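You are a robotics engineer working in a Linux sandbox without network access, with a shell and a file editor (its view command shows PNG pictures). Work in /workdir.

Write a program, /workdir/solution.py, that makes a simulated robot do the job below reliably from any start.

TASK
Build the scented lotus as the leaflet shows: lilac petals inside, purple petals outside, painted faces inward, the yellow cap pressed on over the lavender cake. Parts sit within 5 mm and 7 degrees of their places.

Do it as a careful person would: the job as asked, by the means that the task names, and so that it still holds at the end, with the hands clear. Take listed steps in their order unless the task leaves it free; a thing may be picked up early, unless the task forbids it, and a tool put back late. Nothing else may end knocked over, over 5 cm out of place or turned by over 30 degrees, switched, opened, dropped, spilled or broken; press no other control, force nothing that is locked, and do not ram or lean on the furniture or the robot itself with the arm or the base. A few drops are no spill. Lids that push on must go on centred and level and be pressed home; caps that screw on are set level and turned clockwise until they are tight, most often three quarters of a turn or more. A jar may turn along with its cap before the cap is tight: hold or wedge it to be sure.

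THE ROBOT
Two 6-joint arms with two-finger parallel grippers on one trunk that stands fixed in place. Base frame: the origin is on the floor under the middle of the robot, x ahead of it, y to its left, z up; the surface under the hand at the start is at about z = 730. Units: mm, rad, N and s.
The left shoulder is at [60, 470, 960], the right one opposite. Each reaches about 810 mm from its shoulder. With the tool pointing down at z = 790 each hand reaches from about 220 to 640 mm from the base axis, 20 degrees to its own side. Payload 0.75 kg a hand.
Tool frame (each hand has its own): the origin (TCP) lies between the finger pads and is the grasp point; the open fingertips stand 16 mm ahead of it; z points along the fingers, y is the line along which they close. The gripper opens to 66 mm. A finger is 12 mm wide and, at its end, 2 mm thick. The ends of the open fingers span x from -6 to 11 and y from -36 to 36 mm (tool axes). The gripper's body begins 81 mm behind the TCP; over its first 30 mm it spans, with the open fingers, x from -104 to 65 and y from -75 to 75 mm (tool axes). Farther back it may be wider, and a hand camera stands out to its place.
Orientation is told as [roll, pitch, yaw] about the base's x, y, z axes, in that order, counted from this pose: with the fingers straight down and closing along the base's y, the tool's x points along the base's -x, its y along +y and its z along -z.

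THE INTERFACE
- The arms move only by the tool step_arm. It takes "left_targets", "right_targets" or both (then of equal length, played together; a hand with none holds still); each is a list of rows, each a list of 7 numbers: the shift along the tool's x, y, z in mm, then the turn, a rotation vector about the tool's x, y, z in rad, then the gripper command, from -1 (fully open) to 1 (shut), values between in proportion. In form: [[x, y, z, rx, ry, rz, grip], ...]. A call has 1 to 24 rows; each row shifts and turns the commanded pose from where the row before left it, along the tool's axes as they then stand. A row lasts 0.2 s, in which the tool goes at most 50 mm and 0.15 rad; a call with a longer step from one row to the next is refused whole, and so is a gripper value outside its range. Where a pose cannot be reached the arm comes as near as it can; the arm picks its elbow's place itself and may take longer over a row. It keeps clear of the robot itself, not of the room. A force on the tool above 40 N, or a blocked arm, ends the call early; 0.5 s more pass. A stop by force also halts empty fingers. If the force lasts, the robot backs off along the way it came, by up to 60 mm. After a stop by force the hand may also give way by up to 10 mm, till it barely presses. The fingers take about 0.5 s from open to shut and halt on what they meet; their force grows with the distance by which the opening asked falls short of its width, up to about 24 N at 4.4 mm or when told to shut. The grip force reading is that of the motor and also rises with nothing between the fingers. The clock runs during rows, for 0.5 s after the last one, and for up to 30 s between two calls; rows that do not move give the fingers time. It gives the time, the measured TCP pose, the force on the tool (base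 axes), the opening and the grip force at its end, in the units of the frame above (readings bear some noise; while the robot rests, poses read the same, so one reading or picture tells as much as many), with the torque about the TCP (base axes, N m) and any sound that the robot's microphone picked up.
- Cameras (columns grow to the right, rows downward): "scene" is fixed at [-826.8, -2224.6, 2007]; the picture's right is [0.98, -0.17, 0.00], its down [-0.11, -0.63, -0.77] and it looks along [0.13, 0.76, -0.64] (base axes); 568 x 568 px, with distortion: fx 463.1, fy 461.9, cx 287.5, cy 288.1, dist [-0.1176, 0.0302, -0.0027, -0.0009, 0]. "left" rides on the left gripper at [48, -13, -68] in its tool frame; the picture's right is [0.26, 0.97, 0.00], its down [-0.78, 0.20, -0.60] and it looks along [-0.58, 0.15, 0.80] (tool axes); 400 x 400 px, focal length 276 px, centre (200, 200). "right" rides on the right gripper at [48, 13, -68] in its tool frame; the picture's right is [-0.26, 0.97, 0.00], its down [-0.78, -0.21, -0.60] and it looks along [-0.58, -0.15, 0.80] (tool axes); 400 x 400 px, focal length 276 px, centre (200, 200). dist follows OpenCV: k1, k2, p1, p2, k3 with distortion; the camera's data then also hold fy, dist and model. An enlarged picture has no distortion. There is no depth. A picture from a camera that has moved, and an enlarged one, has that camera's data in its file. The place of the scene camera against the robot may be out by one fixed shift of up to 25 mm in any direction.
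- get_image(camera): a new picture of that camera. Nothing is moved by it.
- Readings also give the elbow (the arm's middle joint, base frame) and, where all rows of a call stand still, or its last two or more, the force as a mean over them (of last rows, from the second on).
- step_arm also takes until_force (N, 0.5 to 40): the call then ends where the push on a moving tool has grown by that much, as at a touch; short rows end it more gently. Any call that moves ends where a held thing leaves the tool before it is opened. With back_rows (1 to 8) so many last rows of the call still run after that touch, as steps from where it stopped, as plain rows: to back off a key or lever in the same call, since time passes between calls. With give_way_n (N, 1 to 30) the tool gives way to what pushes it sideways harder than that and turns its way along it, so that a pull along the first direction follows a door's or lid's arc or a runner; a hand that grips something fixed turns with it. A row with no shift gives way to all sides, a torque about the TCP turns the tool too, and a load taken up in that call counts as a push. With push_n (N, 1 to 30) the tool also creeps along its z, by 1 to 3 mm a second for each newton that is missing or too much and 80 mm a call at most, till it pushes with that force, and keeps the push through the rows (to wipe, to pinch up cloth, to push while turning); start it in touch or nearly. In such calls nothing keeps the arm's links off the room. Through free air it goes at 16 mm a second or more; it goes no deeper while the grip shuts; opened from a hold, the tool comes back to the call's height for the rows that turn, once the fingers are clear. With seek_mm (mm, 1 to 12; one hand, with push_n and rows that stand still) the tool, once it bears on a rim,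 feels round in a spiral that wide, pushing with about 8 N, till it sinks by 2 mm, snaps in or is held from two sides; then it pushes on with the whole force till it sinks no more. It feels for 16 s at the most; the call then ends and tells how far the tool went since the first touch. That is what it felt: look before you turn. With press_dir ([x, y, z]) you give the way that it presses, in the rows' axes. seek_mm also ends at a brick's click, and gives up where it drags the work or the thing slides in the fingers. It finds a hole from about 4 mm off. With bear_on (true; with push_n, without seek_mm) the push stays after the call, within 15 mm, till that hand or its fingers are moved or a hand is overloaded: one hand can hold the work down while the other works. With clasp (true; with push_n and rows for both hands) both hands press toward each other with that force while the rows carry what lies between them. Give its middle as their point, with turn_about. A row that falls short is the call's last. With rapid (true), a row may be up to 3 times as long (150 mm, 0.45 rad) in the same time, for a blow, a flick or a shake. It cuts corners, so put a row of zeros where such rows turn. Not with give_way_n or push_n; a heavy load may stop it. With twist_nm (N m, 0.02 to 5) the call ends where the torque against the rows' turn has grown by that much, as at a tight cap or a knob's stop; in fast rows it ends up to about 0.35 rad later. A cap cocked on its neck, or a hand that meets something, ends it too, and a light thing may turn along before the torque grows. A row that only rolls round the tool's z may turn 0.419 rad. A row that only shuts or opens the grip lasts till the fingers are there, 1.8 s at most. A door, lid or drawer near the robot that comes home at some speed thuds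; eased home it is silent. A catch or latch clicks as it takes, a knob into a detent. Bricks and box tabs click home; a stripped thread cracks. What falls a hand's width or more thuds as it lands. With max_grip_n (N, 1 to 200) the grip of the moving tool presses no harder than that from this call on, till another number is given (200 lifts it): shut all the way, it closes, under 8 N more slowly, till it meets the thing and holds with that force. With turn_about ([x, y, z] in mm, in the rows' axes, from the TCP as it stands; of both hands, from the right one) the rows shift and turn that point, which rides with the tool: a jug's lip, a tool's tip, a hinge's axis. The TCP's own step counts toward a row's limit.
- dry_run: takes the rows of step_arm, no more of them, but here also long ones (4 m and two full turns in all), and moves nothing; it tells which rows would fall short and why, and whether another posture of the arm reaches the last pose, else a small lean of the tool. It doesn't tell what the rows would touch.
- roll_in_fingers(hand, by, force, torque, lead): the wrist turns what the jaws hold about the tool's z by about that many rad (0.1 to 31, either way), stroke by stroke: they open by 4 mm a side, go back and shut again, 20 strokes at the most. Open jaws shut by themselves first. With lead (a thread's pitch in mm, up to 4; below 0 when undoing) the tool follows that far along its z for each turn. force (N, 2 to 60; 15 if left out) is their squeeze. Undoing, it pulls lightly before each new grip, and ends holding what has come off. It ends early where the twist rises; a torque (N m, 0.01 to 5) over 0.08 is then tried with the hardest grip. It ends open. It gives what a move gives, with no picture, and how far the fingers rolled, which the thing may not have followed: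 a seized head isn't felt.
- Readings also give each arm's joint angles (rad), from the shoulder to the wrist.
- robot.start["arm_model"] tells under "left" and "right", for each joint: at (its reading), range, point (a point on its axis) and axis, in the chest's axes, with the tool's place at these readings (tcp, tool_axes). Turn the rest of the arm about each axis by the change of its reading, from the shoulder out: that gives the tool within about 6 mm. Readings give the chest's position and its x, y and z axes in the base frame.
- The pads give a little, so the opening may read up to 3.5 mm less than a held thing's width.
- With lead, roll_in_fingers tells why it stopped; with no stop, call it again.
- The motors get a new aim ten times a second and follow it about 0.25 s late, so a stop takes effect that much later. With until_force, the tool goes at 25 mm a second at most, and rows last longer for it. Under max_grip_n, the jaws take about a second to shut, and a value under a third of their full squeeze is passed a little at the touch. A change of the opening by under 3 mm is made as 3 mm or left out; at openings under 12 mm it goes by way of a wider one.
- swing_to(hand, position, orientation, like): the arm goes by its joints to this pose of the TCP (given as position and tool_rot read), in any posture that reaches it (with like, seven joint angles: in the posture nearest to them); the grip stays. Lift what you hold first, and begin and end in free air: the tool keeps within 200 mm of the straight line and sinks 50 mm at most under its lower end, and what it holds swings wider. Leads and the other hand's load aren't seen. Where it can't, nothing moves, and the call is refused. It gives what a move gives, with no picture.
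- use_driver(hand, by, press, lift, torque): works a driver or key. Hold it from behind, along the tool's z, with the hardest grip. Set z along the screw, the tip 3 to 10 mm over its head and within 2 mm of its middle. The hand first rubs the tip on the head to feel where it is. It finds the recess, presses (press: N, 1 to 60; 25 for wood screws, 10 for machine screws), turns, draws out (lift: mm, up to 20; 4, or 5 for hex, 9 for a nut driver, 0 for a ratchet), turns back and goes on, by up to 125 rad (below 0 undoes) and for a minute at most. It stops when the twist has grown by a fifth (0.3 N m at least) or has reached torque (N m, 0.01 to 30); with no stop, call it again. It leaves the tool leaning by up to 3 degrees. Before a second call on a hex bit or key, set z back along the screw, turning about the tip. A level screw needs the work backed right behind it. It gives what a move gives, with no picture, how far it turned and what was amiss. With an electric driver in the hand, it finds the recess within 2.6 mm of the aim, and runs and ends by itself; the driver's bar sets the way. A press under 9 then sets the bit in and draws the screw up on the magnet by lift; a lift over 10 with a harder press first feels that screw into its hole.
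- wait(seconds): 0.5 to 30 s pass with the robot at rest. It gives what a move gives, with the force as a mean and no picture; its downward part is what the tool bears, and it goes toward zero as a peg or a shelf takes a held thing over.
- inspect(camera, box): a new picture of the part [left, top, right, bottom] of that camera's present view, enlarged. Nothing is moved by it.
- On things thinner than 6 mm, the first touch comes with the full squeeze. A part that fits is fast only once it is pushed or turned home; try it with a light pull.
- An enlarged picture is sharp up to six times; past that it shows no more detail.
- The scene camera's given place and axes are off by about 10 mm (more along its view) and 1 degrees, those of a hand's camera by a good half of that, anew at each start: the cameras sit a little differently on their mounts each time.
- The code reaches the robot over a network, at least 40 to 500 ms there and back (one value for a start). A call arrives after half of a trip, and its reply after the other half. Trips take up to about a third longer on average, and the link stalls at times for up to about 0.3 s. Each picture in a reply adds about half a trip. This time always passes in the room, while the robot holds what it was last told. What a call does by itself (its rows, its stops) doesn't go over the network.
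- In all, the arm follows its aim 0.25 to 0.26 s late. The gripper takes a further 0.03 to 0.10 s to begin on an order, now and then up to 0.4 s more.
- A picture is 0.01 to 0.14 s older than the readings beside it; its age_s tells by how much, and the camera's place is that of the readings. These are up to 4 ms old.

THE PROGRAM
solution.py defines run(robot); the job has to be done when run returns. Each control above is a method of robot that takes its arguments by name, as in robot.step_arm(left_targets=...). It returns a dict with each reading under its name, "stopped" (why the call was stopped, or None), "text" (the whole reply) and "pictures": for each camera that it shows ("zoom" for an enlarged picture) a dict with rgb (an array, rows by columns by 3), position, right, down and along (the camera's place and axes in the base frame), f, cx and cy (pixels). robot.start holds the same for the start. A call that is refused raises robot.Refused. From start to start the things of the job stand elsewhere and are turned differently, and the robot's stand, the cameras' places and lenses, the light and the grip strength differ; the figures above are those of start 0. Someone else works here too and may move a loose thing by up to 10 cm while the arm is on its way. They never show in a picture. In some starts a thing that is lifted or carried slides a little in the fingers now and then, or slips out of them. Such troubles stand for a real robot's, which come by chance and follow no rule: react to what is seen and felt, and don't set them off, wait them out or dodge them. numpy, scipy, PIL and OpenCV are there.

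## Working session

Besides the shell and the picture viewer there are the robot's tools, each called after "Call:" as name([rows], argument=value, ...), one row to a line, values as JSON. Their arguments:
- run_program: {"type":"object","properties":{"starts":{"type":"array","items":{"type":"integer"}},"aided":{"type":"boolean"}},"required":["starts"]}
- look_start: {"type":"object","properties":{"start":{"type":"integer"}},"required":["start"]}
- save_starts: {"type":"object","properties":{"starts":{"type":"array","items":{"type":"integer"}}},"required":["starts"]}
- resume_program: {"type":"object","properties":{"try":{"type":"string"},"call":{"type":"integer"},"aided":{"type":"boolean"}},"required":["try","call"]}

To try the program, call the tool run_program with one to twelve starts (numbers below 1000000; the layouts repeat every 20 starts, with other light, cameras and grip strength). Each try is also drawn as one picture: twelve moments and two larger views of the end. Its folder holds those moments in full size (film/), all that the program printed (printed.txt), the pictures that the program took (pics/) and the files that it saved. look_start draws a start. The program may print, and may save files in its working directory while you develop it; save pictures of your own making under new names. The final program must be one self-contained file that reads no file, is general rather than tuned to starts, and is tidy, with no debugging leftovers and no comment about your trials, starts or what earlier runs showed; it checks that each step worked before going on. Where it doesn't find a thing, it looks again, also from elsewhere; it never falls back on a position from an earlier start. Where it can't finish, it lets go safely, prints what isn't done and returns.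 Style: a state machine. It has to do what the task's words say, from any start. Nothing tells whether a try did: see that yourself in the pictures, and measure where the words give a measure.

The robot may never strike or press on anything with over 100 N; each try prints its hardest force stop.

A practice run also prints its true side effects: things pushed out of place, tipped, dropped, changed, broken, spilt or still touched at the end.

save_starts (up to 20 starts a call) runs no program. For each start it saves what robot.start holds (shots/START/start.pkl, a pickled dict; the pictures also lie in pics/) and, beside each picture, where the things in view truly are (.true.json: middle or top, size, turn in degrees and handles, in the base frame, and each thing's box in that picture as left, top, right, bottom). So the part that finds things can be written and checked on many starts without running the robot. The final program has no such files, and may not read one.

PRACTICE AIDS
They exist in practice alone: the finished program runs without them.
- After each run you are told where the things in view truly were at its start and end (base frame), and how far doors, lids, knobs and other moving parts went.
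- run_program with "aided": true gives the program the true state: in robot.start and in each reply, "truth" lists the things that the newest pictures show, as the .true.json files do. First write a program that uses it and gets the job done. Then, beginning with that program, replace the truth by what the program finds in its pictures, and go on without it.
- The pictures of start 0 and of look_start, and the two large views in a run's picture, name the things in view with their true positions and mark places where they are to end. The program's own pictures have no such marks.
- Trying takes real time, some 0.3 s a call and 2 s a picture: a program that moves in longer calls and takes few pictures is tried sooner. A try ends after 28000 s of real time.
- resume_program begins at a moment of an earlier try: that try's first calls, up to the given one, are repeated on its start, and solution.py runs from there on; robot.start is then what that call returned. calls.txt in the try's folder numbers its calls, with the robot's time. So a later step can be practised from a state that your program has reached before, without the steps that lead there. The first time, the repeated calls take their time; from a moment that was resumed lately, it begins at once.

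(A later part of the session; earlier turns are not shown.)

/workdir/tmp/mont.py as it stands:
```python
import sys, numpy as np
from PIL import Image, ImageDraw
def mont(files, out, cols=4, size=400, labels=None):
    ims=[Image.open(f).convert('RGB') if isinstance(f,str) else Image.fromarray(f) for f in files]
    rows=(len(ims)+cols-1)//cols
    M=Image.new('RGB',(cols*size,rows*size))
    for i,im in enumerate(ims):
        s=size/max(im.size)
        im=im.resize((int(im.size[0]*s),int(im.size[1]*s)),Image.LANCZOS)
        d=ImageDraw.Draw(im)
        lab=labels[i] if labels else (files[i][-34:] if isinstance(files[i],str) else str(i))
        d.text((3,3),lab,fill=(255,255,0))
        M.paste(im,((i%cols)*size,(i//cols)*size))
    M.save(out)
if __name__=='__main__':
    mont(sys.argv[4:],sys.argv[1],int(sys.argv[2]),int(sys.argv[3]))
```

```bash
cd /workdir && cat src/h_plan.py
```

```text
# ---------------------------------------------------------------- planning

LEAST_ROOM = 3.0


@dataclass(frozen=True)
class Handling:
    """How a kind of part is gripped and fitted. Heights count from the part's underside."""
    hold: float        # height of the finger pads on the part
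    width: float       # its width there
    opening: float     # opening of the fingers on the way to it
    squeeze: float     # grip force
    travel: float      # how far it goes in after it meets its mouth
    push: float        # force that seats it
    let_go: float      # how far the fingers open to let it go


HANDLING = {
    CUP: Handling(18.5, 42.0, 60, 15, 10.6, 4, 7),
    CAKE: Handling(26.0, 30.0, 48, 4, 20.0, 0, 13),
    CAP: Handling(13.0, 47.0, 66, 20, 6.0, 28, 11),
    LILAC: Handling(LILAC.length - 75, 4.0, 34, 200, 20.0, 8, 11),
    PURPLE: Handling(PURPLE.length - 75, 4.0, 34, 200, 20.0, 8, 11),
}
SEATS = {CUP: shift(0, 0, 24), CAKE: shift(0, 0, 30), CAP: shift(0, 0, 44)}


PETAL_SEATS = [socket @ shift(0, 0, -HANDLING[LILAC].travel) for socket in BASE.sockets]
WIDE_OPEN = 66.0


def proper_seats(model):
    return [SEATS[model]] if model in SEATS else PETAL_SEATS[model is PURPLE::2]


@dataclass
class Grasp:
    """A way for an arm to hold a part, with the turns that leave the part looking the same when taken and when put."""
    arm: Arm
    grip: np.ndarray   # the tool's pose on the part
    width: float
    opening: float
    by_faces: bool = False
    take: np.ndarray = None
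    put: np.ndarray = None
    cost: float = 0.0


@dataclass
class Goal:
    """Where a part is to go: a seat on the base, or with no base a place on the open board."""
    seat: np.ndarray
    base: np.ndarray = None

    @property
    def target(self):
        return self.seat if self.base is None else self.base @ self.seat


def grip_pose(height, yaw, lean):
    """The tool pointing down at a point on a part's axis, leaned about the line along which the fingers close."""
    return shift(0, 0, height) @ turn(Z, yaw) @ DOWN @ turn(Y, lean) @ shift(*-PAD)


def upright(pose):
    """The pose with its z axis set plumb, about a point 10 mm up the axis."""
    return about(apply(pose, 10 * Z), swing(pose[:3, 2], Z)) @ pose


def awkwardness(q):
    return 0.2 * abs(q[3]) + 0.05 * abs(q[5]) + 2 * max(0, 0.8 - q[2]) + 2 * max(0, 0.7 - q[4]) + \
        3 * np.maximum(0, 0.15 - np.minimum(q - JOINT_MIN, JOINT_MAX - q)).sum()


def posture_cost(room, postures, ample=25.0, margin=0.0):
    """How awkward and how tight these joint angles are; infinite if any of them cannot be had."""
    if any(q is None or np.minimum(q - JOINT_MIN, JOINT_MAX - q).min() < margin for q in postures):
        return np.inf
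    free = min(room(q) for q in postures)
    return np.inf if free < LEAST_ROOM else max(map(awkwardness, postures)) + 4 * max(0, 1 - free / ample) ** 2


def symmetries(model):
    """The turns after which a part looks the same."""
    spins = [turn(Z, rad(a)) for a in range(0, 360, 10 if model in SEATS else 360)]
    return spins + [about(model.middle, np.pi * Y) @ spin for spin in spins if model is CAKE]


def best_turn(arm, room, turns, pose, grip, ample):
    """The cheapest of a part's turns at which the arm can come down on it, with reach to spare for a tilt: (cost, turn)."""
    options = [(np.inf, None)]
    for spin in turns:
        tool = pose @ spin @ grip
        low = arm.joints_for(tool) if tool[2, 2] < -0.5 and abs(tool[2, 1]) < 0.6 else None
        if low is not None:
            postures = [low, arm.joints_for(lifted(tool, 32)), arm.joints_for(tool @ shift(0, 0, -45))]
            cost = posture_cost(room, postures, ample, 0.04)
            cost += sum(arm.joints_for(tool @ about(PAD, tilt * Y)) is None for tilt in (-0.09, -0.06, -0.03, 0.03, 0.06, 0.09))
            options.append((cost + 1.5 * np.arccos(min(-tool[2, 2], 1)) ** 2 + 6 * tool[2, 1] ** 2, spin))
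    return min(options, key=lambda option: option[0])


def side_grips(model, seating):
    """Grips across a part's width. Some can seat it; others serve to lay it down in a better way."""
    if model not in SEATS:
        leans = (50, 56, 62) if seating else (56, 70, 90, 110, 124)
        return [grip_pose(model.waist, yaw, rad(lean)) for yaw in (0, np.pi) for lean in (leans if seating else np.r_[leans, np.negative(leans)])]
    leans = (10, 20, 28, 36, 44, 52) if seating else (20, 36, 44, 52, 70, 90, 110, 120, 128, 136, 144)
    return [grip_pose(HANDLING[model].hold if seating else model.length / 2, 0, lean) for lean in rad(np.r_[0, leans, np.negative(leans)])]


def in_nest(cell, pose):
    """Whether a pose lies in the middle of the base, where the sockets leave the fingers little room."""
    return np.linalg.norm((pose - cell.base)[:2, 3]) < 25


def surroundings(cell, part, pose):
    """What the fingers may come close to at a part in this pose, and how much room they should have otherwise."""
    return ([part, "disc", *(other for other in cell.built() if other.model in SEATS)], 8) if in_nest(cell, pose) else ([part], 25)


def side_takes(cell, part, source, seating):
    """Ways to take a part across its width, best first."""
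    model, takes, turns = part.model, [], symmetries(part.model)
    width, widest = (HANDLING[model].width, HANDLING[model].opening) if model in SEATS else (2 * model.half_width(model.waist), WIDE_OPEN)
    close, ample = surroundings(cell, part, source)
    wide, narrow = (width + 9, width + 4.5) if in_nest(cell, source) else (widest, width + 8)
    for arm, opening in product(cell.arms.values(), (wide, narrow)):
        room = arm.room(close, opening, alone=True)
        for grip in side_grips(model, seating):
            cost, spin = best_turn(arm, room, turns, source, grip, ample)
            if cost < np.inf:
                takes.append(Grasp(arm, grip, width, opening, take=spin, cost=cost + 1.5 * (opening < wide)))
    return sorted(takes, key=lambda g: g.cost)


def best_put(cell, part, takes, goal):
    """The best of these grasps for putting the part at the goal, or None."""
    best, (close, ample) = None, surroundings(cell, part, goal.target)
    turns = [spin for spin in symmetries(part.model) if spin[2, 2] > 0]
    for take in takes:
        if best and take.cost > best.cost:
            break
        cost, spin = best_turn(take.arm, take.arm.room(close, take.width + 4, alone=True), turns, goal.target, take.grip, ample)
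        if take.cost + cost < (best.cost if best else np.inf):
            best = replace(take, put=spin, cost=take.cost + cost)
    return best


def free_spots(cell, part):
    """Places on the board, between the holders, with the most room round them."""
    hull = cv2.convexHull(np.float32([pose[:2, 3] for pose in [cell.base, *cell.holders]]))
    spots = floor_grid(cell.base[:3, 3], (200, 400), 20.0).reshape(-1, 3)
    spots = spots[[cv2.pointPolygonTest(hull, tuple(spot[:2]), True) > -10 for spot in spots]]
    rooms = np.linalg.norm(spots[:, None, :2] - cell.obstacles([part])[:, :2], axis=2).min(1)
    return spots[peaks(spots, rooms, 45, 70, 6)]


def resting_poses(cell, part):
    """Poses in which a part can be left on the open board: upright first, then lying."""
    model, spots = part.model, free_spots(cell, part)
    height, rolls = (model.radius, [0]) if model in SEATS else (model.HALF_THICK, [0, np.pi])
    lying = [shift(*spot + height * Z) @ turn(Z, rad(a)) @ turn(Y, np.pi / 2) @ turn(Z, roll) @ shift(*-model.middle)
             for spot in spots for a in range(0, 360, 45) for roll in rolls]
    points = cell.obstacles([part])
    lying = [pose for pose in lying if np.linalg.norm(apply(pose, model.points)[:, None] - points, axis=2).min() > 20]
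    return [shift(*spot) for spot in spots if model in SEATS] + lying


def plan_across(cell, part, source, goals):
    """A grasp across the part that takes it to one of the goals, else to a place from which one does: (grasp, goal)."""
    def onward(pose):
        takes = side_takes(cell, part, pose, True)
        plans = [(best_put(cell, part, takes, goal), goal) for goal in goals]
        return min((plan for plan in plans if plan[0]), key=lambda plan: plan[0].cost, default=None)

    direct = onward(source)
    takes = [] if direct else side_takes(cell, part, source, False) or side_takes(cell, part, source, True)
    for rest in resting_poses(cell, part) if takes else ():
        if np.linalg.norm(apply(rest, part.model.middle) - apply(source, part.model.middle)) < 25 and abs(rest[:3, 2] @ source[:3, 2]) > 0.95:
            continue
        grasp = best_put(cell, part, takes, Goal(rest))
        if grasp and onward(rest):
            return grasp, Goal(rest)
    return direct


def plan_by_faces(cell, part, goals):
    """The best way to draw a standing petal out by its faces and slide it into one of the goals: (grasp, goal)."""
    handling, plans = HANDLING[part.model], []
    source = cell.pose(part) if part.holder is None else upright(part.place)
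    for arm in cell.arms.values():
        at_source, at_target = (arm.room([part], opening, alone=True) for opening in (handling.opening, 12))
        for yaw, lean in product(rad(np.array([90, -90])), rad(np.array([0, -6, -12, 5]))):
            grip = grip_pose(handling.hold, yaw, lean)
            q = arm.joints_near(source @ grip, apply(source, 10 * Z))
            tilt = np.inf if q is None else np.linalg.norm(gap(source @ grip, cell.rig.tool(arm.hand, q))[3:])
            for goal in goals if tilt < rad(8) else ():
                cost = posture_cost(at_source, [q]) + 10 * tilt + 3 * abs(lean + 0.1)
                cost += posture_cost(at_target, [arm.joints_for(goal.target @ shift(0, 0, z) @ grip) for z in (0, 30, 85)])
                if cost < np.inf:
                    plans.append((Grasp(arm, grip, handling.width, handling.opening, True, cost=cost), goal))
    return min(plans, key=lambda plan: plan[0].cost, default=None)


def plan_by_tip(cell, part):
    """The best way to take a seated petal by its faces near the tip, from above or from the side, or None."""
    handling, grasps = HANDLING[part.model], []
    for arm in cell.arms.values():
        room = arm.room([part], handling.opening, alone=True)
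        for yaw, lean, depth in product(rad(np.array([90, -90])), rad(np.arange(-110, 111, 5)), (35, 25, 50)):
            grip = grip_pose(part.model.length - depth, yaw, lean)
            tools = [cell.pose(part) @ grip @ shift(x, 0, -z) for x, z in ((-8, 0), (8, 0), (0, -8), (0, 30), (0, 60))]
            cost = posture_cost(room, [arm.joints_for(tool) for tool in tools], margin=0.04) + abs(lean) + abs(depth - 35) / 20
            grasps += [Grasp(arm, grip, handling.width, handling.opening, True, cost=cost)] * int(cost < np.inf)
    return min(grasps, key=lambda grasp: grasp.cost, default=None)


def parking_goals(cell, part):
    """The empty outer sockets, either way round."""
    others = [other for other in cell.riders() if other is not part]
    return [Goal(seat @ turn(Z, way), cell.base) for seat in proper_seats(PURPLE) if not cell.is_taken(seat, others) for way in (0, np.pi)]


@dataclass
class Stroke:
    """A move of the base by an arm that holds one of the empty outer sockets: its legs are lists of base poses."""
    arm: Arm
    grip: np.ndarray
    legs: list
    cost: float


SOCKET_OPENING = 46.0
BASE_DRAG = 7.0
BASE_PRESS = 7.0   # pressed down, the sliding base shakes its petals less


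def base_legs(start, socket, centre, angle, axle):
    """Turns the base like a trailer, which asks little twist of the fingers: pull, swing about the axle, push back."""
    first = direction(heading(start[:, 0]) + rad(36) * socket)
    last = rotation(Z * angle) @ first
    ways = np.array([first, last])
    wanted = centre - axle * last - (start[:3, 3] - axle * first)
    pull, push = np.clip(np.linalg.solve(ways @ ways.T + 0.01 * np.eye(2), ways @ wanted), -75, 75)
    pulled = shift(*pull * first) @ start
    swung = [about(pulled[:3, 3] - axle * first, Z * a) @ pulled for a in np.linspace(0, angle, 13)[1:]]

    def straight(pose, way):
        return [shift(*share * way) @ pose for share in np.linspace(0, 1, 7)[1:]]
    return [straight(start, pull * first), swung[:6], swung[6:], straight(swung[-1], push * last)]


def base_strokes(cell, sockets, centre, angle, axle):
    """Ways to turn the base by the angle, or by a part of it, and leave its middle at the centre; best first."""
    strokes = []
    for share in (1, 0.6, 0.35):
        for arm, socket in product(cell.arms.values(), sockets):
            sweeping = arm.room([*cell.riders(), "disc", *range(10)], SOCKET_OPENING, alone=True)
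            gripping = arm.room([socket], SOCKET_OPENING, alone=True)
            legs = base_legs(cell.base, socket, centre, np.clip(angle, -rad(85), rad(85)) * share, axle)
            miss = np.linalg.norm(legs[-1][-1][:3, 3] - centre)
            for yaw, lean in product((0, np.pi), rad(np.array([-30, -20, -10, 0, 10, 20]))):
                grip = BASE.sockets[socket] @ shift(0, 0, -11) @ turn(Y, lean) @ grip_pose(0, yaw, 0)
                cost = posture_cost(gripping, [arm.joints_for(cell.base @ grip @ shift(0, 0, -z)) for z in (0, 25, 50)], margin=0.06)
                if cost < np.inf:
                    tools = [pose @ grip for leg in legs for pose in leg[1::2]]
                    cost += posture_cost(sweeping, [arm.joints_for(tool) for tool in [*tools, tools[-1] @ shift(0, 0, -45)]], margin=0.06)
                if cost < np.inf:
                    strokes.append(Stroke(arm, grip, legs, cost + abs(lean) + miss / 10))
        if strokes:
            break
    return sorted(strokes, key=lambda s: s.cost)
```

```bash
cd /workdir && cat src/i_sense.py src/x_dbg.py; sed -n 296,385p src/j_job.py
```

```text
# ------------------------------------------------------------------ seeing

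def spread_about(pivot, pose, axes, sizes):
    """Covariance of a pose that may shift along, and turn about, the given axes through a pivot."""
    carry = np.block([[axes, -skew(pose[:3, 3] - pivot) @ axes], [np.zeros((3, 3)), axes]])
    return carry @ np.diag(np.square(sizes)) @ carry.T


def level_pose(pose, level):
    return shift(pose[0, 3], pose[1, 3], level) @ turn(Z, heading(pose[:, 0]))


def base_spread(view, pose, loose):
    return about_eye(view, pose, 2.5, 0.008) + np.diag([loose ** 2, loose ** 2, 0, 0, 0, (loose / 80) ** 2])


def same_way(pose, before):
    """Of the five poses in which the base looks the same, the one turned least from the one before."""
    return pose @ turn(Z, rad(72) * round(wrap(heading(before[:, 0]) - heading(pose[:, 0])) / rad(72)))


def fit_base(cell, views, bodies=(), loose=5):
    """The fit of the base near its known pose; the parts and the given bodies may hide some of it."""
    hidden = cell.screen(extra=bodies)
    fit = Fit(views[:1], BASE, cell.base, base_spread(views[0], cell.base, loose), [loose, 0.7 * loose, 4, 3, 2, 1.5, 1], hidden, 1.5)
    fit = Fit(views, BASE, fit.pose, base_spread(views[0], fit.pose, 2), [1, 0.7, 0.5, 0.35], hidden, 1.5)
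    log("base", fit.match, fit.count, gap(cell.base, fit.pose) * [1, 1, 1, 57, 57, 57])
    return fit


def sight_base(cell, views, bodies=(), loose=5):
    """The base's pose as this camera sees it; the cell's record of it is brought up to date."""
    fit = fit_base(cell, views, bodies, loose)
    cell.base_lost = fit.match < 0.5
    if cell.base_lost:
        raise Setback("the base is not where it was")
    cell.base = level_pose(fit.pose, cell.rig.level)
    return fit.pose


class Panorama:
    """Pairs of a wide and a close view from several sides, newest first, all set to agree on where the base stands."""

    def __init__(self, cell):
        self.cell, self.views, self.base = cell, [], None

    def add(self, arm, points):
        pair = [arm.look(), arm.zoom(points)]
        base = sight_base(self.cell, pair)
        for view in self.views:
            view.pose = base @ inverse(self.base) @ view.pose
        self.views, self.base = pair + self.views, base


def evidence(fit):
    return (fit.match - 0.4) * np.sqrt(fit.count)


def sight_held(arm, views, model, held, hidden, edge_on=()):
    """The pose of the held part in the tool frame, or None if it does not show.

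    The fingers keep a petal in their plane, so only edge-on views may tell how it stands out of it."""
    tool, flat = arm.pose, isinstance(model, Petal)
    sizes = [3, 0.6, 3, 0.02, 0.05, 0.02] if flat else [2, 0.4, 2.5, 0.02, 0.05, 0.02]

    def refine(pictures, guess, scales, sizes):
        return Fit(pictures, model, guess, spread_about(apply(tool, PAD), guess, tool[:3, :3], sizes), scales, hidden, 4)

    def attempt(across, along, twist):
        guess, loose = tool @ shift(across, 0, along) @ about(PAD, twist * Y) @ held, [4, 0.05, 4, 0.001, 0.06, 0.001] if edge_on else sizes
        return refine(views, refine(views[:1], guess, [3, 2, 1.5, 1, 0.7], loose).pose, [1, 0.7, 0.5], loose)

    best = attempt(0, 0, 0)
    move = gap(held, inverse(tool) @ best.pose)
    log("held", best.match, best.count, move * [1, 1, 1, 57, 57, 57])
    if best.match < 0.7 or np.linalg.norm(move[:3]) > 5 or np.linalg.norm(move[3:]) > 0.06:
        slips = product((0, -8, 8), (0, 10, -10, 20), (0, -0.15, 0.15, -0.35, 0.35)) if flat else \
            product((0, -5, 5), (0, 6), (0, -0.2, 0.2, -0.4, 0.4, -0.65, 0.65))
        best = max((attempt(*slip) for slip in slips), key=evidence)
        log("held again", best.match, best.count, gap(held, inverse(tool) @ best.pose) * [1, 1, 1, 57, 57, 57])
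    final = refine([*views, *edge_on], best.pose, [1.5, 1, 0.7, 0.5, 0.3][0 if edge_on else 2:], sizes)
    log("held final", final.match, final.count, gap(inverse(tool) @ best.pose, inverse(tool) @ final.pose) * [1, 1, 1, 57, 57, 57])
    return inverse(tool) @ final.pose if best.match > 0.4 else None


def squared(model, pose):
    """A round part's pose, made plumb or level where it nearly is."""
    axis = pose[:3, 2]
    ideal = max((Z, -Z, unit(axis * [1, 1, 0])), key=lambda way: way @ axis)
    return about(apply(pose, model.middle), swing(axis, ideal)) @ pose if ideal @ axis > np.cos(rad(8)) else pose


def overlap(view, mask, model, pose):
    """How well a round part's outline and the patch of its colour agree, from 0 to 1."""
    body = np.zeros(mask.shape, np.float32)
    cv2.fillConvexPoly(body, cv2.convexHull(view.project(apply(pose, model.skin[..., :3].reshape(-1, 3))).round().astype(np.int32)), 1)
    return (body * mask * view.free).sum() / ((np.maximum(body, mask) * view.free).sum() + 1)


def sight_posture(cell, views, part, middle):
    """The fit of a round part that stands or lies in any way near a point."""
    model, hidden, fits = part.model, cell.screen([part]), []
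    masks = [colour_mask(view, model) for view in views]
    rings = ((90, 1), (65, 6), (33, 9), (0, 12), (-40, 8), (-89, 1))
    for axis in (direction(2 * np.pi * k / count, rad(elevation)) for elevation, count in rings for k in range(count)):
        guess = frame(rotation(swing(Z, axis)), middle - axis * model.length / 2)
        fit = Fit(views, model, guess, spread_about(middle, guess, np.eye(3), [6] * 3 + [0.15] * 3), [4, 3, 2, 1.5, 1, 0.7], hidden, 4)
        fit.shape = np.mean([overlap(view, mask, model, fit.pose) for view, mask in zip(views, masks)])
        fits.append(fit)
    fits.sort(key=lambda fit: -fit.match - fit.shape * (model is not CUP))
    log("posture", *[(f.match, f.shape, f.count, f.pose[:3, 2]) for f in fits[:6]])
    return fits[0]


def sight_loose(cell, views, part):
    """The fit of a loose round part near its known pose."""
    middle, tilt = apply(part.place, part.model.middle), 0.015 if part.place[2, 2] > 0.999 else 0.05
    spread = spread_about(middle, part.place, np.eye(3), [5, 5, 2.5, tilt, tilt, tilt])
    fit = Fit(views[:1], part.model, part.place, spread, [3, 2.5, 2, 1.5, 1, 0.7], cell.screen([part]), 3)
    return Fit(views, part.model, fit.pose, spread, [1, 0.7, 0.5], cell.screen([part]), 3)


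def sight_stand(cell, views, part):
    """The best fit of a petal together with its holder, and the petal's seat in it."""
    holder, hidden = cell.holders[part.holder], cell.screen([part])
    back = turn(Z, np.pi * (holder[:3, 0] @ part.place[:3, 0] < 0))
    options = [(Fit(views, stand, holder @ back @ shift(x, y, 0), [6, 6, 2, 0.012, 0.012, 0.08], [3, 2, 1.5, 1], hidden, 3), stand.seat)
               for stand in (Stand(part.model, lean) for lean in (-0.1, -0.05, 0, 0.05, 0.1))
               for x, y in product((0, -7, 7, -14, 14), (0, -9, 9))]
    return max(options, key=lambda option: evidence(option[0]))


def looks_empty(view, seat, hidden):
    """Whether the picture shows the green of the base where a petal in this seat would leave its socket."""
    sight = unit(apply(inverse(seat), view.eye))
    points = apply(seat, np.array(list(product([2 * np.sign(sight[0])], (-6, -3, 0, 3, 6), (21, 23, 25)))))
    points = points[view.shows(points) & ~hidden(points, view.eye)]
    return abs(sight[0]) > 0.35 and len(points) > 5 and sample(greenness(view), view.project(points)).mean() > 0.5


def sight_seated(cell, views, part, base):
    """The best fit of a part at, above or beside its seat, and its pose against the seat."""
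    seat, hidden, fits = base @ part.seat, cell.screen([part], [(BASE, base)]), []
    offsets = [(0, 0, rise) for rise in np.arange(0, HANDLING[part.model].travel + 2, 4.0)]
    if part.model not in SEATS and looks_empty(views[1 % len(views)], seat, hidden):
        offsets = product((-9, 9), (-5, 0, 5), (-6, 0))
    for offset in offsets:
        guess = seat @ shift(*offset)
        spread = spread_about(apply(guess, 10 * Z), guess, seat[:3, :3], [0.7, 0.7, 3, 0.05, 0.05, 0.03])
        fit = Fit(views[:1], part.model, guess, spread, [3, 2, 1.5, 1], hidden, 3)
        fit = Fit(views, part.model, fit.pose, spread, [1, 0.7, 0.5], hidden, 3)
        fits.append((fit.match - 0.002 * max(offset[2], 0), fit))
    best = max(fits, key=lambda entry: entry[0])[1]
    log("seated", part.model.name, best.match, best.count, gap(np.eye(4), inverse(seat) @ best.pose) * [1, 1, 1, 57, 57, 57])
    return best, inverse(seat) @ best.pose


def sight_lean(cell, views, part, base):
    """The angle by which a seated petal leans to one side."""
    seat, pivot = base @ part.seat, 10 * Z
    spread = spread_about(apply(seat, pivot), seat, seat[:3, :3], [0.3, 0.3, 1, 0.04, 0.02, 0.02])
    fit = Fit(views, part.model, seat @ about(pivot, 0.055 * Y), spread, [3, 2, 1.5, 1, 0.7, 0.5], cell.screen([part], [(BASE, base)]), 3)
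    middle = apply(inverse(seat) @ fit.pose, part.model.middle) - pivot
    log("lean", part.model.name, round(heading(seat[:, 0]) * 57.3), fit.match, fit.count, middle)
    return np.arctan2(-middle[1], middle[2]) if fit.match > 0.55 else 0.0


def is_home(model, error, slack=1.0):
    """Whether a part that stands so against its seat sits home."""
    return np.hypot(*error[:2, 3]) < 3.5 * slack and error[2, 3] < (2 if model is CAP else 3.6) * slack and error[2, 2] > np.cos(rad(5.5) * slack)


def petal_agreement(cell, view, base):
    """How well the petals built in would cover petal colour in the picture if the base stood so, in coarse steps."""
    points = [apply(base @ part.seat, part.model.points) for part in cell.riders() if part.model not in SEATS]
    return round(6 * mask_share([view], [colour_mask(view, LILAC)], np.vstack(points)[None])[0]) if points else 0


def showing(views, model, pose):
    return [view for view in views if view.shows(apply(pose, model.points)).mean() > 0.6]


def find_petals(cell, views, grid):
    """Models and poses of the petals that stand in holders, the surest first."""
    found = []
    for model, pose, score in petal_candidates(views, grid):
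        seen = showing(views, model, pose)
        fit = Fit(seen, model, pose, [8, 8, 2, 0.06, 0.06, 0.3], [5, 4, 3, 2, 1.5, 1], contrast=3)
        if fit.match > 0.48 and np.linalg.norm((fit.pose - cell.base)[:2, 3]) > BASE.RADIUS + 20:
            painted = sum(mask_share([view], [colour_mask(view, model)], apply(fit.pose, model.points)[None])[0] *
                          unit(fit.pose[:3, 3] - view.eye) for view in seen)
            found.append((score + 2 * fit.match, model, fit.pose @ turn(Z, np.pi * (painted @ fit.pose[:3, 0] < 0))))
    found.sort(key=lambda f: -f[0])
    chosen = []
    for _, model, pose in found:
        if all(np.linalg.norm((pose - other)[:2, 3]) > 30 for _, other in chosen):
            chosen.append((model, pose))
    return chosen
import pickle as _pk, time as _tm
class Recorder:
    def __init__(s,r): s.r=r; s.start=r.start; s.Refused=r.Refused; s.log=[('start',{},s.strip(r.start))]
    def strip(s,x):
        x=dict(x)
        if 'pictures' in x: x['pictures']={k:{a:b for a,b in v.items() if a!='rgb'} for k,v in x['pictures'].items()}
        return x
    def __getattr__(s,n):
        def f(**k):
            try: x=getattr(s.r,n)(**k)
            except s.Refused as e: s.log.append((n,k,{'refused':str(e)})); raise
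            s.log.append((n,k,s.strip(x))); return x
        return f
np.set_printoptions(precision=1,suppress=True,linewidth=200)
LINES=[]; SNAP={}; G={}
def _f(x):
    if isinstance(x,(float,np.floating)): return f'{x:.2f}'
    if isinstance(x,tuple): return '('+' '.join(map(_f,x))+')'
    return str(x)
def log(*a):
    rec,job=G['rec'],G['job']; n=len(rec.log)-1
    if a[0]=='STATE':
        keep={k:v for k,v in job.__dict__.items() if k not in('shots','calibrate')}; r=job.cell.robot; rd=job.cell.reading; job.cell.robot=None; job.cell.reading=rec.strip(rd)
        SNAP[n,a[1]]=_pk.dumps(_plain(keep)); job.cell.robot=r; job.cell.reading=rd
        a=('==',a[1],job.part.model.name if job.part else '',f"t={job.cell.reading['time']:.0f}")
    LINES.append(f'{n} '+' '.join(map(_f,a)))
_MODELS={m.name:m for m in (CUP,CAKE,CAP,LILAC,PURPLE)}; _MODELS.update(Base=BASE,Holder=HOLDER)
def _plain(x,memo=None):
    memo={} if memo is None else memo
    if isinstance(x,(Petal,Round)): return ('@model',x.name)
    if x is BASE or x is HOLDER: return ('@model',type(x).__name__)
    if isinstance(x,Counter): return x
    if isinstance(x,dict): return {_plain(k,memo):_plain(v,memo) for k,v in x.items()}
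    if isinstance(x,(list,tuple)): return type(x)(_plain(v,memo) for v in x)
    if type(x).__name__ in ('Cell','Arm','Rig','Part','Grasp','Stroke','Goal'):
        if id(x) in memo: return ('@ref',memo[id(x)])
        k=memo[id(x)]=len(memo); return ('@obj',type(x).__name__,k,_plain(x.__dict__,memo))
    return x
def _alive(x,memo):
    if isinstance(x,tuple) and x and isinstance(x[0],str):
        if x[0]=='@model': return _MODELS[x[1]]
        if x[0]=='@ref': return memo[x[1]]
        if x[0]=='@obj':
            o=memo[x[2]]=object.__new__(globals()[x[1]]); o.__dict__.update(_alive(x[3],memo)); return o
    if isinstance(x,Counter): return x
    if isinstance(x,dict): return {_alive(k,memo):_alive(v,memo) for k,v in x.items()}
    if isinstance(x,(list,tuple)): return type(x)(_alive(v,memo) for v in x)
    return x
PULL=False; RESUME=None
MOVES=[]
_follow=Arm.follow
def _logged(a,path,*x,**k):
    q0,c0,s0=a.q,a.command,a.strain; _follow(a,path,*x,**k)
    MOVES.append(dict(n=len(G['rec'].log)-1,hand=a.hand,q0=q0,c0=c0,s0=s0,path=np.array(path),c1=a.command,q1=a.q,s1=a.strain,state=list(SNAP)[-1][1],trim=a.trim.copy(),load=a.load is not None))
Arm.follow=_logged
def run(robot):
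    rec=Recorder(robot); job=Job(rec); G.update(rec=rec,job=job)
    try:
        if RESUME:
            import base64,zlib
            job.__dict__.update(_alive(_pk.loads(zlib.decompress(base64.b64decode(RESUME[1]))),{})); job.cell.robot=rec; job.shots=[]
            job.calibrate=getattr(job,RESUME[0])
        job.run()
    except Exception:
        import traceback; traceback.print_exc(); LINES.append(traceback.format_exc())
    finally:
        _pk.dump(rec.log,open('log.pkl','wb')); _pk.dump(MOVES,open('moves.pkl','wb')); _pk.dump(SNAP,open('snap.pkl','wb')); open('trace.txt','w').write('\n'.join(LINES)+'\n')
        print('last:',LINES[-1][-200:],'built',len(job.cell.built()))

    def turn_base(self):
        cell = self.cell
        handles = [k for k in range(1, 10, 2) if not cell.is_taken(PETAL_SEATS[k], cell.riders())]
        strokes = base_strokes(cell, handles, self.home[:3, 3], self.turn_left, self.axle)
        if not strokes:
            return self.plan
        stroke, arm = strokes[0], self.engage(strokes[0].arm, SOCKET_OPENING)
        log("stroke", arm.hand, stroke.grip[:3, 2], stroke.grip[:3, 0], stroke.cost)
        arm.go(arm.joints_for(cell.base @ stroke.grip @ shift(0, 0, -40)))
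        planned = cell.base
        seen = sight_base(cell, [arm.look()])
        arm.slide(seen @ stroke.grip, 8)
        arm.settle(seen @ stroke.grip, PAD, (1.5, 2.5, 2.5))
        cell.base_lost = True
        arm.shut(200)
        width = arm.opening
        if abs(width - 2 * BASE.HALF_SOCKET[1]) > 3:
            raise Setback("the socket is not between the fingers")
        grip, correction = inverse(seen) @ arm.pose, seen @ inverse(planned)
        for leg in stroke.legs:
            way = (leg[-1] @ grip)[:3, 3] - (leg[-2] @ grip)[:3, 3]
            drag = BASE_DRAG * unit(way) * min(1, np.linalg.norm(way)) * (leg is stroke.legs[0] or leg is stroke.legs[-1])
            path = [arm.joints_near(correction @ pose @ grip, apply(pose @ grip, PAD)) for pose in leg]
            if any(q is None for q in path):
                break
            arm.follow(path, force=drag - BASE_PRESS * Z, point=PAD)
            cell.base = level_pose(arm.pose @ inverse(grip), cell.rig.level)
            log("leg", arm.opening, gap(correction @ leg[-1] @ grip, arm.pose) * [1, 1, 1, 57, 57, 57], cell.reading[arm.hand + "_wrist_force"], cell.reading[arm.hand + "_torque"])
            if abs(arm.opening - width) > 1.8:
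                self.axle = min(self.axle + 10, 75)
                break
        arm.relax()
        arm.set_opening(SOCKET_OPENING)
        arm.slide(arm.pose @ shift(0, 0, -40), pivot=PAD)
        sight_base(cell, [arm.look()], loose=10)
        log("base now", gap(self.home, cell.base) * [1, 1, 1, 57.3, 57.3, 57.3])
        return self.choose

    # ----- taking a part

    def take_poses(self):
        """The tool's pose just clear of the part and its pose on the part."""
        arm, part, pose = self.arm, self.part, self.cell.pose(self.part)
        if not self.grasp.by_faces:
            tool = (squared(part.model, pose) if self.is_round else pose) @ self.grasp.take @ self.grasp.grip
            tool = arm.nearest(tool, apply(tool, PAD))
            return tool @ shift(0, 0, -45), tool
        foot, tool = apply(pose, 10 * Z), pose @ self.grasp.grip
        if part.holder is not None:
            tool = about(foot, 0.6 * swing(pose[:3, 2], Z)) @ tool
        tool, over_tip = arm.nearest(tool, foot), apply(pose, (part.model.length + 20) * Z)
        return arm.nearest(shift(*over_tip - apply(tool, PAD)) @ tool, over_tip), tool

    def approach(self):
        part, cell = self.part, self.cell
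        arm = self.engage(self.grasp.arm, self.grasp.opening)
        above = self.take_poses()[0]
        arm.go(arm.joints_for(arm.taking_in(above, cell.pose(part)[:3, 3]) if self.grasp.by_faces else above))
        if part.seat is not None:
            views = [arm.look()]
            fit, error = sight_seated(cell, views, part, sight_base(cell, views))
            if fit.match < 0.5:
                self.lose(part, cell.pose(part)[:3, 3])
                raise Setback(f"the {part.model.name} is not in its socket")
            return self.take
        if part.holder is not None:
            fit, seat = sight_stand(cell, [arm.look()], part)
            cell.holders[part.holder] = level_pose(fit.pose, cell.rig.level) if fit.match > 0.55 else cell.holders[part.holder]
        else:
            fit, seat = sight_loose(cell, [arm.look(), arm.zoom(apply(part.place, part.model.points), 20)], part), np.eye(4)
        log("loose", fit.match, fit.count, gap(part.place, fit.pose @ seat) * [1, 1, 1, 57, 57, 57], apply(fit.pose @ seat, part.model.middle))
        if fit.match < 0.55:
            self.lose(part, part.place[:3, 3])
            raise Setback(f"the {part.model.name} is not where it was")
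        part.place = fit.pose @ seat
        return self.take

    def take(self):
        arm, part, grasp = self.arm, self.part, self.grasp
        above, tool = self.take_poses()
        if np.linalg.norm(apply(above, PAD) - apply(arm.pose, PAD)) > 3:
            arm.slide(above, 8, PAD)
        arm.slide(tool, 10, PAD)
        arm.settle(tool, PAD, (2, 2, 2) if grasp.by_faces else (1.5, 1.5, 1.0))
        arm.shut(self.handling.squeeze)
        log("grip", arm.opening, self.cell.reading[arm.hand + "_grasp_force"])
        if not self.holding(slack=5):
            raise Setback(f"the {part.model.name} is not between the fingers")
        pose = self.cell.pose(part)
```

```bash
cd /workdir && cat tmp/lib.py | head -80; for s in 203 210; do echo "--- $s"; awk '$1>=90 && $1<=116' runs/043_start$s/trace.txt | cut -c1-230; done
```

```text
import pickle,sys,glob,json,os
sys.path.insert(0,'/workdir/tmp')
from mont import mont
for n in sorted(glob.glob('/workdir/src/[a-w]_*.py')): exec(compile(open(n).read(),n,'exec'))
np.set_printoptions(precision=2,suppress=True,linewidth=200)
def load(run):
    L=pickle.load(open(f'/workdir/runs/{run}/log.pkl','rb'))
    F=sorted([f for f in glob.glob(f'/workdir/runs/{run}/pics/*.png') if not os.path.basename(f).startswith('000_')],key=lambda f:int(os.path.basename(f).split('_')[0])); k=0
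    for i,(n,a,r) in enumerate(L):
        for cam,P in r.get('pictures',{}).items():
            if i==0: P['file']=f'/workdir/runs/{run}/pics/000_{cam}.png'
            elif k<len(F): P['file']=F[k]; k+=1
    return L
def pic(run,L,i,cam=None):
    P=L[i][2]['pictures']; cam=cam or list(P)[0]; P=dict(P[cam])
    P['rgb']=cv2.imread(P['file'])[...,::-1].copy(); return P
def draw(view,items,z=2,gain=1.3):
    im=cv2.resize(np.clip(view.rgb*gain,0,255).astype(np.uint8),None,fx=z,fy=z,interpolation=cv2.INTER_CUBIC)
    for k,(model,pose) in enumerate(items):
        P=apply(pose,model if isinstance(model,np.ndarray) else model.edges(apply(inverse(pose),view.eye))[:,:3])
        for u in (view.project(P)+.5)*z-.5:
            if abs(u).max()<5000: cv2.circle(im,tuple((u*16).astype(int)),20,[(255,0,0),(0,255,255),(255,255,0)][k%3],-1,cv2.LINE_AA,4)
    return im
class FakeRobot:
    class Refused(Exception): pass
    def __init__(s,start): s.start=start
def truths(s):
    out={}
    for f in glob.glob(f'/workdir/shots/{s}/pics/*.true.json'):
        d=json.load(open(f)); d=d if isinstance(d,list) else d.get('things',d)
        for x in d: out[(x['name'],tuple(x.get('centre',x.get('top',()))))]=x
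    return list(out.values())
def reading_at(L,i):
    while 'left_position' not in L[i][2]: i-=1
    return L[i][2]
def cell_at(L,rig,i):
    c=Cell(FakeRobot(reading_at(L,i))); c.rig.__dict__.update(rig); return c
def idx(L,num):
    return [i for i,(n,a,r) in enumerate(L) if i and any(int(os.path.basename(P['file']).split('_')[0])==num for P in r.get('pictures',{}).values())][0]
def view_at(run,L,rig,i):
    c=cell_at(L,rig,i); a=c.arms[L[i][1]['camera']]; return a,a.view(pic(run,L,i))
def p6(T): return np.r_[T[:3,3],rotation_vector(T[:3,:3])*57.3]
def texts(run,a,b):
    L=load(run); base={'stopped','text','time','pictures','chest position','chest axes','taken','truth'}
    for i in range(a,min(b,len(L))):
        r=L[i][2]; x={k:v for k,v in r.items() if k not in base and not k.startswith(('left','right')) and 'times;' not in k}
        extra=[l for l in r.get('text','').split('\n') if not l.startswith(('left','right','time','chest','taken')) and 'nlarged' not in l]
        if x or r.get('stopped') or extra: print(i,L[i][0],r.get('stopped'),x,extra)
def show(run,nums,out='tmp/m.png',cols=4,size=400):
    F=[f for n in nums for f in sorted(glob.glob(f'/workdir/runs/{run}/pics/{n:03d}_*.png'))]
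    mont(F,out,cols,size,[os.path.basename(f) for f in F])
def show(run,nums,out='tmp/m.png',cols=4,size=400):
    L=load(run); F=[(n,P['file']) for n in nums for P in L[n][2].get('pictures',{}).values()]
    mont([f for _,f in F],out,cols,size,[str(n) for n,_ in F])
exec(open('/workdir/src/x_dbg.py').read().split('PULL=False')[0].replace('def log(','def _log(').replace('precision=1','precision=2'))
def log(*a):
    if VERB: print(*map(_f,a))
VERB=False
def job_at(run,i,L=None):
    S=pickle.load(open(f'/workdir/runs/{run}/snap.pkl','rb')); k=[k for k in S if k[0]<i][-1]
    j=object.__new__(Job); j.__dict__.update(_alive(pickle.loads(S[k]),{})); j.cell.reading=reading_at(L or load(run),i); return j
def job_view(run,L,j,i): return j.cell.arms[L[i][1]['camera']].view(pic(run,L,i))
def survey_views(run):
    L=load(run); S=pickle.load(open(f'/workdir/runs/{run}/snap.pkl','rb')); K=list(S); b=K[2][0] if len(K)>2 else len(L)-1
    j=job_at(run,K[1][0]+1,L); vs=[]
    for i in range(1,b+1):
        if L[i][0]=='get_image': j.cell.reading=reading_at(L,i); vs.append(job_view(run,L,j,i))
    T={}
    for i in range(b+1):
        for t in L[i][2].get('truth',[]): T[t['name'],tuple(np.round(np.array(t['centre'])/8))]=t
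    return j,vs,list(T.values())
--- 203
95 posture (0.79 0.79 312 [-0. -0.  1.]) (0.79 0.79 312 [-0. -0.  1.]) (0.79 0.79 313 [-0.  0.  1.]) (0.79 0.79 312 [-0.  0.  1.]) (0.79 0.79 312 [-0.  0.  1.]) (0.79 0.79 313 [-0.  0.  1.])
95 examined [365.3 184.7 754. ] [-0. -0.  1.] [365.1 185.3 754.3]
95 == plan lavender cake t=180
95 grasp left [-0.2  0.  -1. ] 0.23 48 [465.4  31.2 770.8]
95 == approach lavender cake t=180
100 loose 0.22 244 [-3.  10.3  0.4 -0.4  0.3  0. ] [362.3 195.2 754.4]
100 SETBACK the lavender cake is not where it was
100 == recover lavender cake t=197
103 == choose lavender cake t=203
103 == look_near lavender cake t=203
111 found lavender cake (0.83 [289.3 124.7 755.5])
111 parts (lav [289. 125. 740.] 0) (yel [ 569. -201.  741.] 0) (lil [307. 264. 743.] 1) (lil [370. 295. 744.] 2) (lil [549. 405. 740.] 3) (lil [429. 332. 742.] 3) (lil [484. 368. 741.] -2) (pur [ 475. -300.  747.] 2) (pur [ 539. -
111 == choose lavender cake t=218
111 == examine lavender cake t=218
--- 210
92 posture (0.80 0.80 312 [-0.  0.  1.]) (0.81 0.80 312 [-0.  0.  1.]) (0.80 0.80 312 [-0.  0.  1.]) (0.80 0.80 311 [-0.  0.  1.]) (0.80 0.80 312 [-0.  0.  1.]) (0.80 0.80 313 [-0.  0.  1.])
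92 examined [319.8  27.5 754.5] [-0.  0.  1.] [319.4  27.3 754.2]
92 == plan lavender cake t=181
92 grasp left [ 0.2  0.  -1. ] 0.13 48 [466.1  28.9 770.5]
92 == approach lavender cake t=181
97 loose 0.03 304 [ 4.5  1.8  0.8 -0.1  0.1  0. ] [324.3  29.4 755.3]
97 SETBACK the lavender cake is not where it was
97 == recover lavender cake t=201
100 == choose lavender cake t=207
100 == look_near lavender cake t=207
108 found lavender cake (0.83 [341.8  88.2 755.2])
108 parts (lav [342.  88. 740.] 0) (yel [ 563. -156.  741.] 0) (lil [432. 329. 744.] -1) (lil [370. 291. 744.] 0) (lil [553. 401. 743.] 3) (lil [308. 253. 745.] 2) (lil [493. 364. 743.] -1) (pur [ 549. -347.  745.] -1) (pur [ 368.
108 == choose lavender cake t=224
108 == examine lavender cake t=224
116 posture (0.79 0.77 311 [-0.  0.  1.]) (0.79 0.78 311 [-0.  0.  1.]) (0.78 0.78 312 [-0.  0.  1.]) (0.79 0.78 312 [-0.  0.  1.]) (0.79 0.78 312 [-0.1  0.   1. ]) (0.78 0.78 312 [-0.  0.  1.])
116 examined [342.2  89.2 754.3] [-0.  0.  1.] [341.8  88.8 754.3]
116 == plan lavender cake t=240
116 grasp left [ 0.2  0.  -1. ] 0.12 48 [466.1  28.9 770.5]
116 == approach lavender cake t=240
```

```bash
cd /workdir && echo "--- 207"; awk '$1>=100 && $1<=150' runs/043_start207/trace.txt | cut -c1-230;  echo "--- 209"; awk '$1>=145 && $1<=170' runs/043_start209/trace.txt | cut -c1-230
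```

```text
--- 207
106 grip 29.90 3.10
107 == carry lavender cake t=196
109 == align lavender cake t=206
111 base 0.77 918 [ 1.  -0.8 -0.5  0.2  0.3  0.1]
111 held 0.79 223 [ 2.  -0.8 -0.4  1.2  1.1  0.3]
111 held final 0.74 226 [-0.2 -0.4 -0.1  0.8 -0.3  0.1]
111 offset [-4.4  2.2 38.6] [2.4 0.9 0.1]
111 == enter lavender cake t=206
112 lower 24.50 0.00 [ 1.3 -0.5 25.7] [ 5.5 14.7 -0.7] 29.90 None
112 mouth [ 1.3 -0.5 25.7]
113 lower 12.00 0.00 [-0.5  0.9 10.2] [1.1 2.5 2. ] 29.90 None
113 == press lavender cake t=210
115 SETBACK the left arm was stopped: stopped in row 3 (left hand): the held thing left the tool; the commanded pose is now the measured one
115 == recover lavender cake t=213
118 == choose lavender cake t=218
118 == check lavender cake t=218
123 base 0.75 1123 [-1.1  1.  -1.2 -0.1  0.1 -0.1]
123 seated lavender cake 0.76 186 [-0.3  0.4 -0.3 -1.   0.9  0. ]
123 == choose lavender cake t=227
123 == examine yellow cap t=227
132 posture (0.77 0.89 221 [-0.  0.  1.]) (0.76 0.89 220 [ 0. -0.  1.]) (0.76 0.89 220 [0. 0. 1.]) (0.76 0.89 222 [-0. -0.  1.]) (0.68 0.89 209 [ 0.1 -0.   1. ]) (0.67 0.89 217 [-0.2  0.1  1. ])
132 examined [ 551.8 -203.3  752.9] [-0.  0.  1.] [ 552.  -203.3  750.1]
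132 == plan yellow cap t=245
132 grasp right [-0.5  0.  -0.9] 2.99 66 [462.3  82.8 784. ]
132 == approach yellow cap t=245
138 loose 0.84 104 [-0.5 -0.4 -0.   0.   0.   0. ] [ 551.3 -203.7  752.9]
138 == take yellow cap t=265
142 grip 46.10 17.60
143 == carry yellow cap t=275
145 == align yellow cap t=287
147 base 0.74 652 [ 1.5 -0.1 -1.   0.2  0.2 -0. ]
147 held 0.85 80 [ 1.4  0.2 -3.5 -0.1 -0.1  0. ]
147 held final 0.84 80 [-0.  0.  0. -0.  0.  0.]
147 offset [-2.3  5.3 24.4] [ 0.4 -0.1 -0.5]
147 == enter yellow cap t=287
148 lower 10.50 0.00 [ 3.1 -1.7 15.6] [-0.9  0.5  2.8] 46.10 None
150 mouth [-0.1  1.5  9.3]
--- 209
147 posture (0.78 0.83 222 [-0.  0.  1.]) (0.78 0.83 220 [-0.  0.  1.]) (0.77 0.83 221 [-0.  0.  1.]) (0.77 0.83 223 [-0.  0.  1.]) (0.77 0.83 217 [-0. -0.  1.]) (0.71 0.84 210 [ 0.  -0.2  1. ])
147 examined [ 449.8 -137.5  754.5] [-0.  0.  1.] [ 449.9 -138.1  751.4]
147 == plan yellow cap t=284
147 grasp right [ 0.5  0.  -0.9] 2.09 66 [515.6  28.8 784.6]
147 == approach yellow cap t=284
152 loose 0.24 244 [ 3.8 -6.9 -2.3  0.3 -0.2  0. ] [ 453.6 -144.5  752.2]
152 SETBACK the yellow cap is not where it was
152 == recover yellow cap t=300
154 == choose yellow cap t=304
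154 == look_near yellow cap t=304
162 found yellow cap (0.83 [ 435.5 -187.5  754.1])
162 parts (yel [ 435. -187.  739.] 0) (lil [476. 328. 744.] 1) (lil [417. 290. 745.] 1) (lil [537. 366. 744.] -2) (lil [596. 404. 744.] 2) (lil [355. 255. 745.] 2) (pur [ 597. -344.  743.] 0) (pur [ 416. -234.  743.] 1) (pur [ 355
162 == choose yellow cap t=321
162 == examine yellow cap t=321
170 posture (0.79 0.83 223 [-0. -0.  1.]) (0.79 0.83 222 [-0. -0.  1.]) (0.78 0.83 219 [-0.  0.  1.]) (0.78 0.83 221 [-0. -0.  1.]) (0.71 0.84 213 [ 0.2 -0.1  1. ]) (0.70 0.84 206 [-0.2  0.1  1. ])
170 examined [ 435.5 -188.5  754.1] [-0. -0.  1.] [ 435.  -189.3  751. ]
170 == plan yellow cap t=336
170 grasp right [ 0.6  0.  -0.8] 3.00 66 [515.6  28.8 784.6]
170 == approach yellow cap t=336
```

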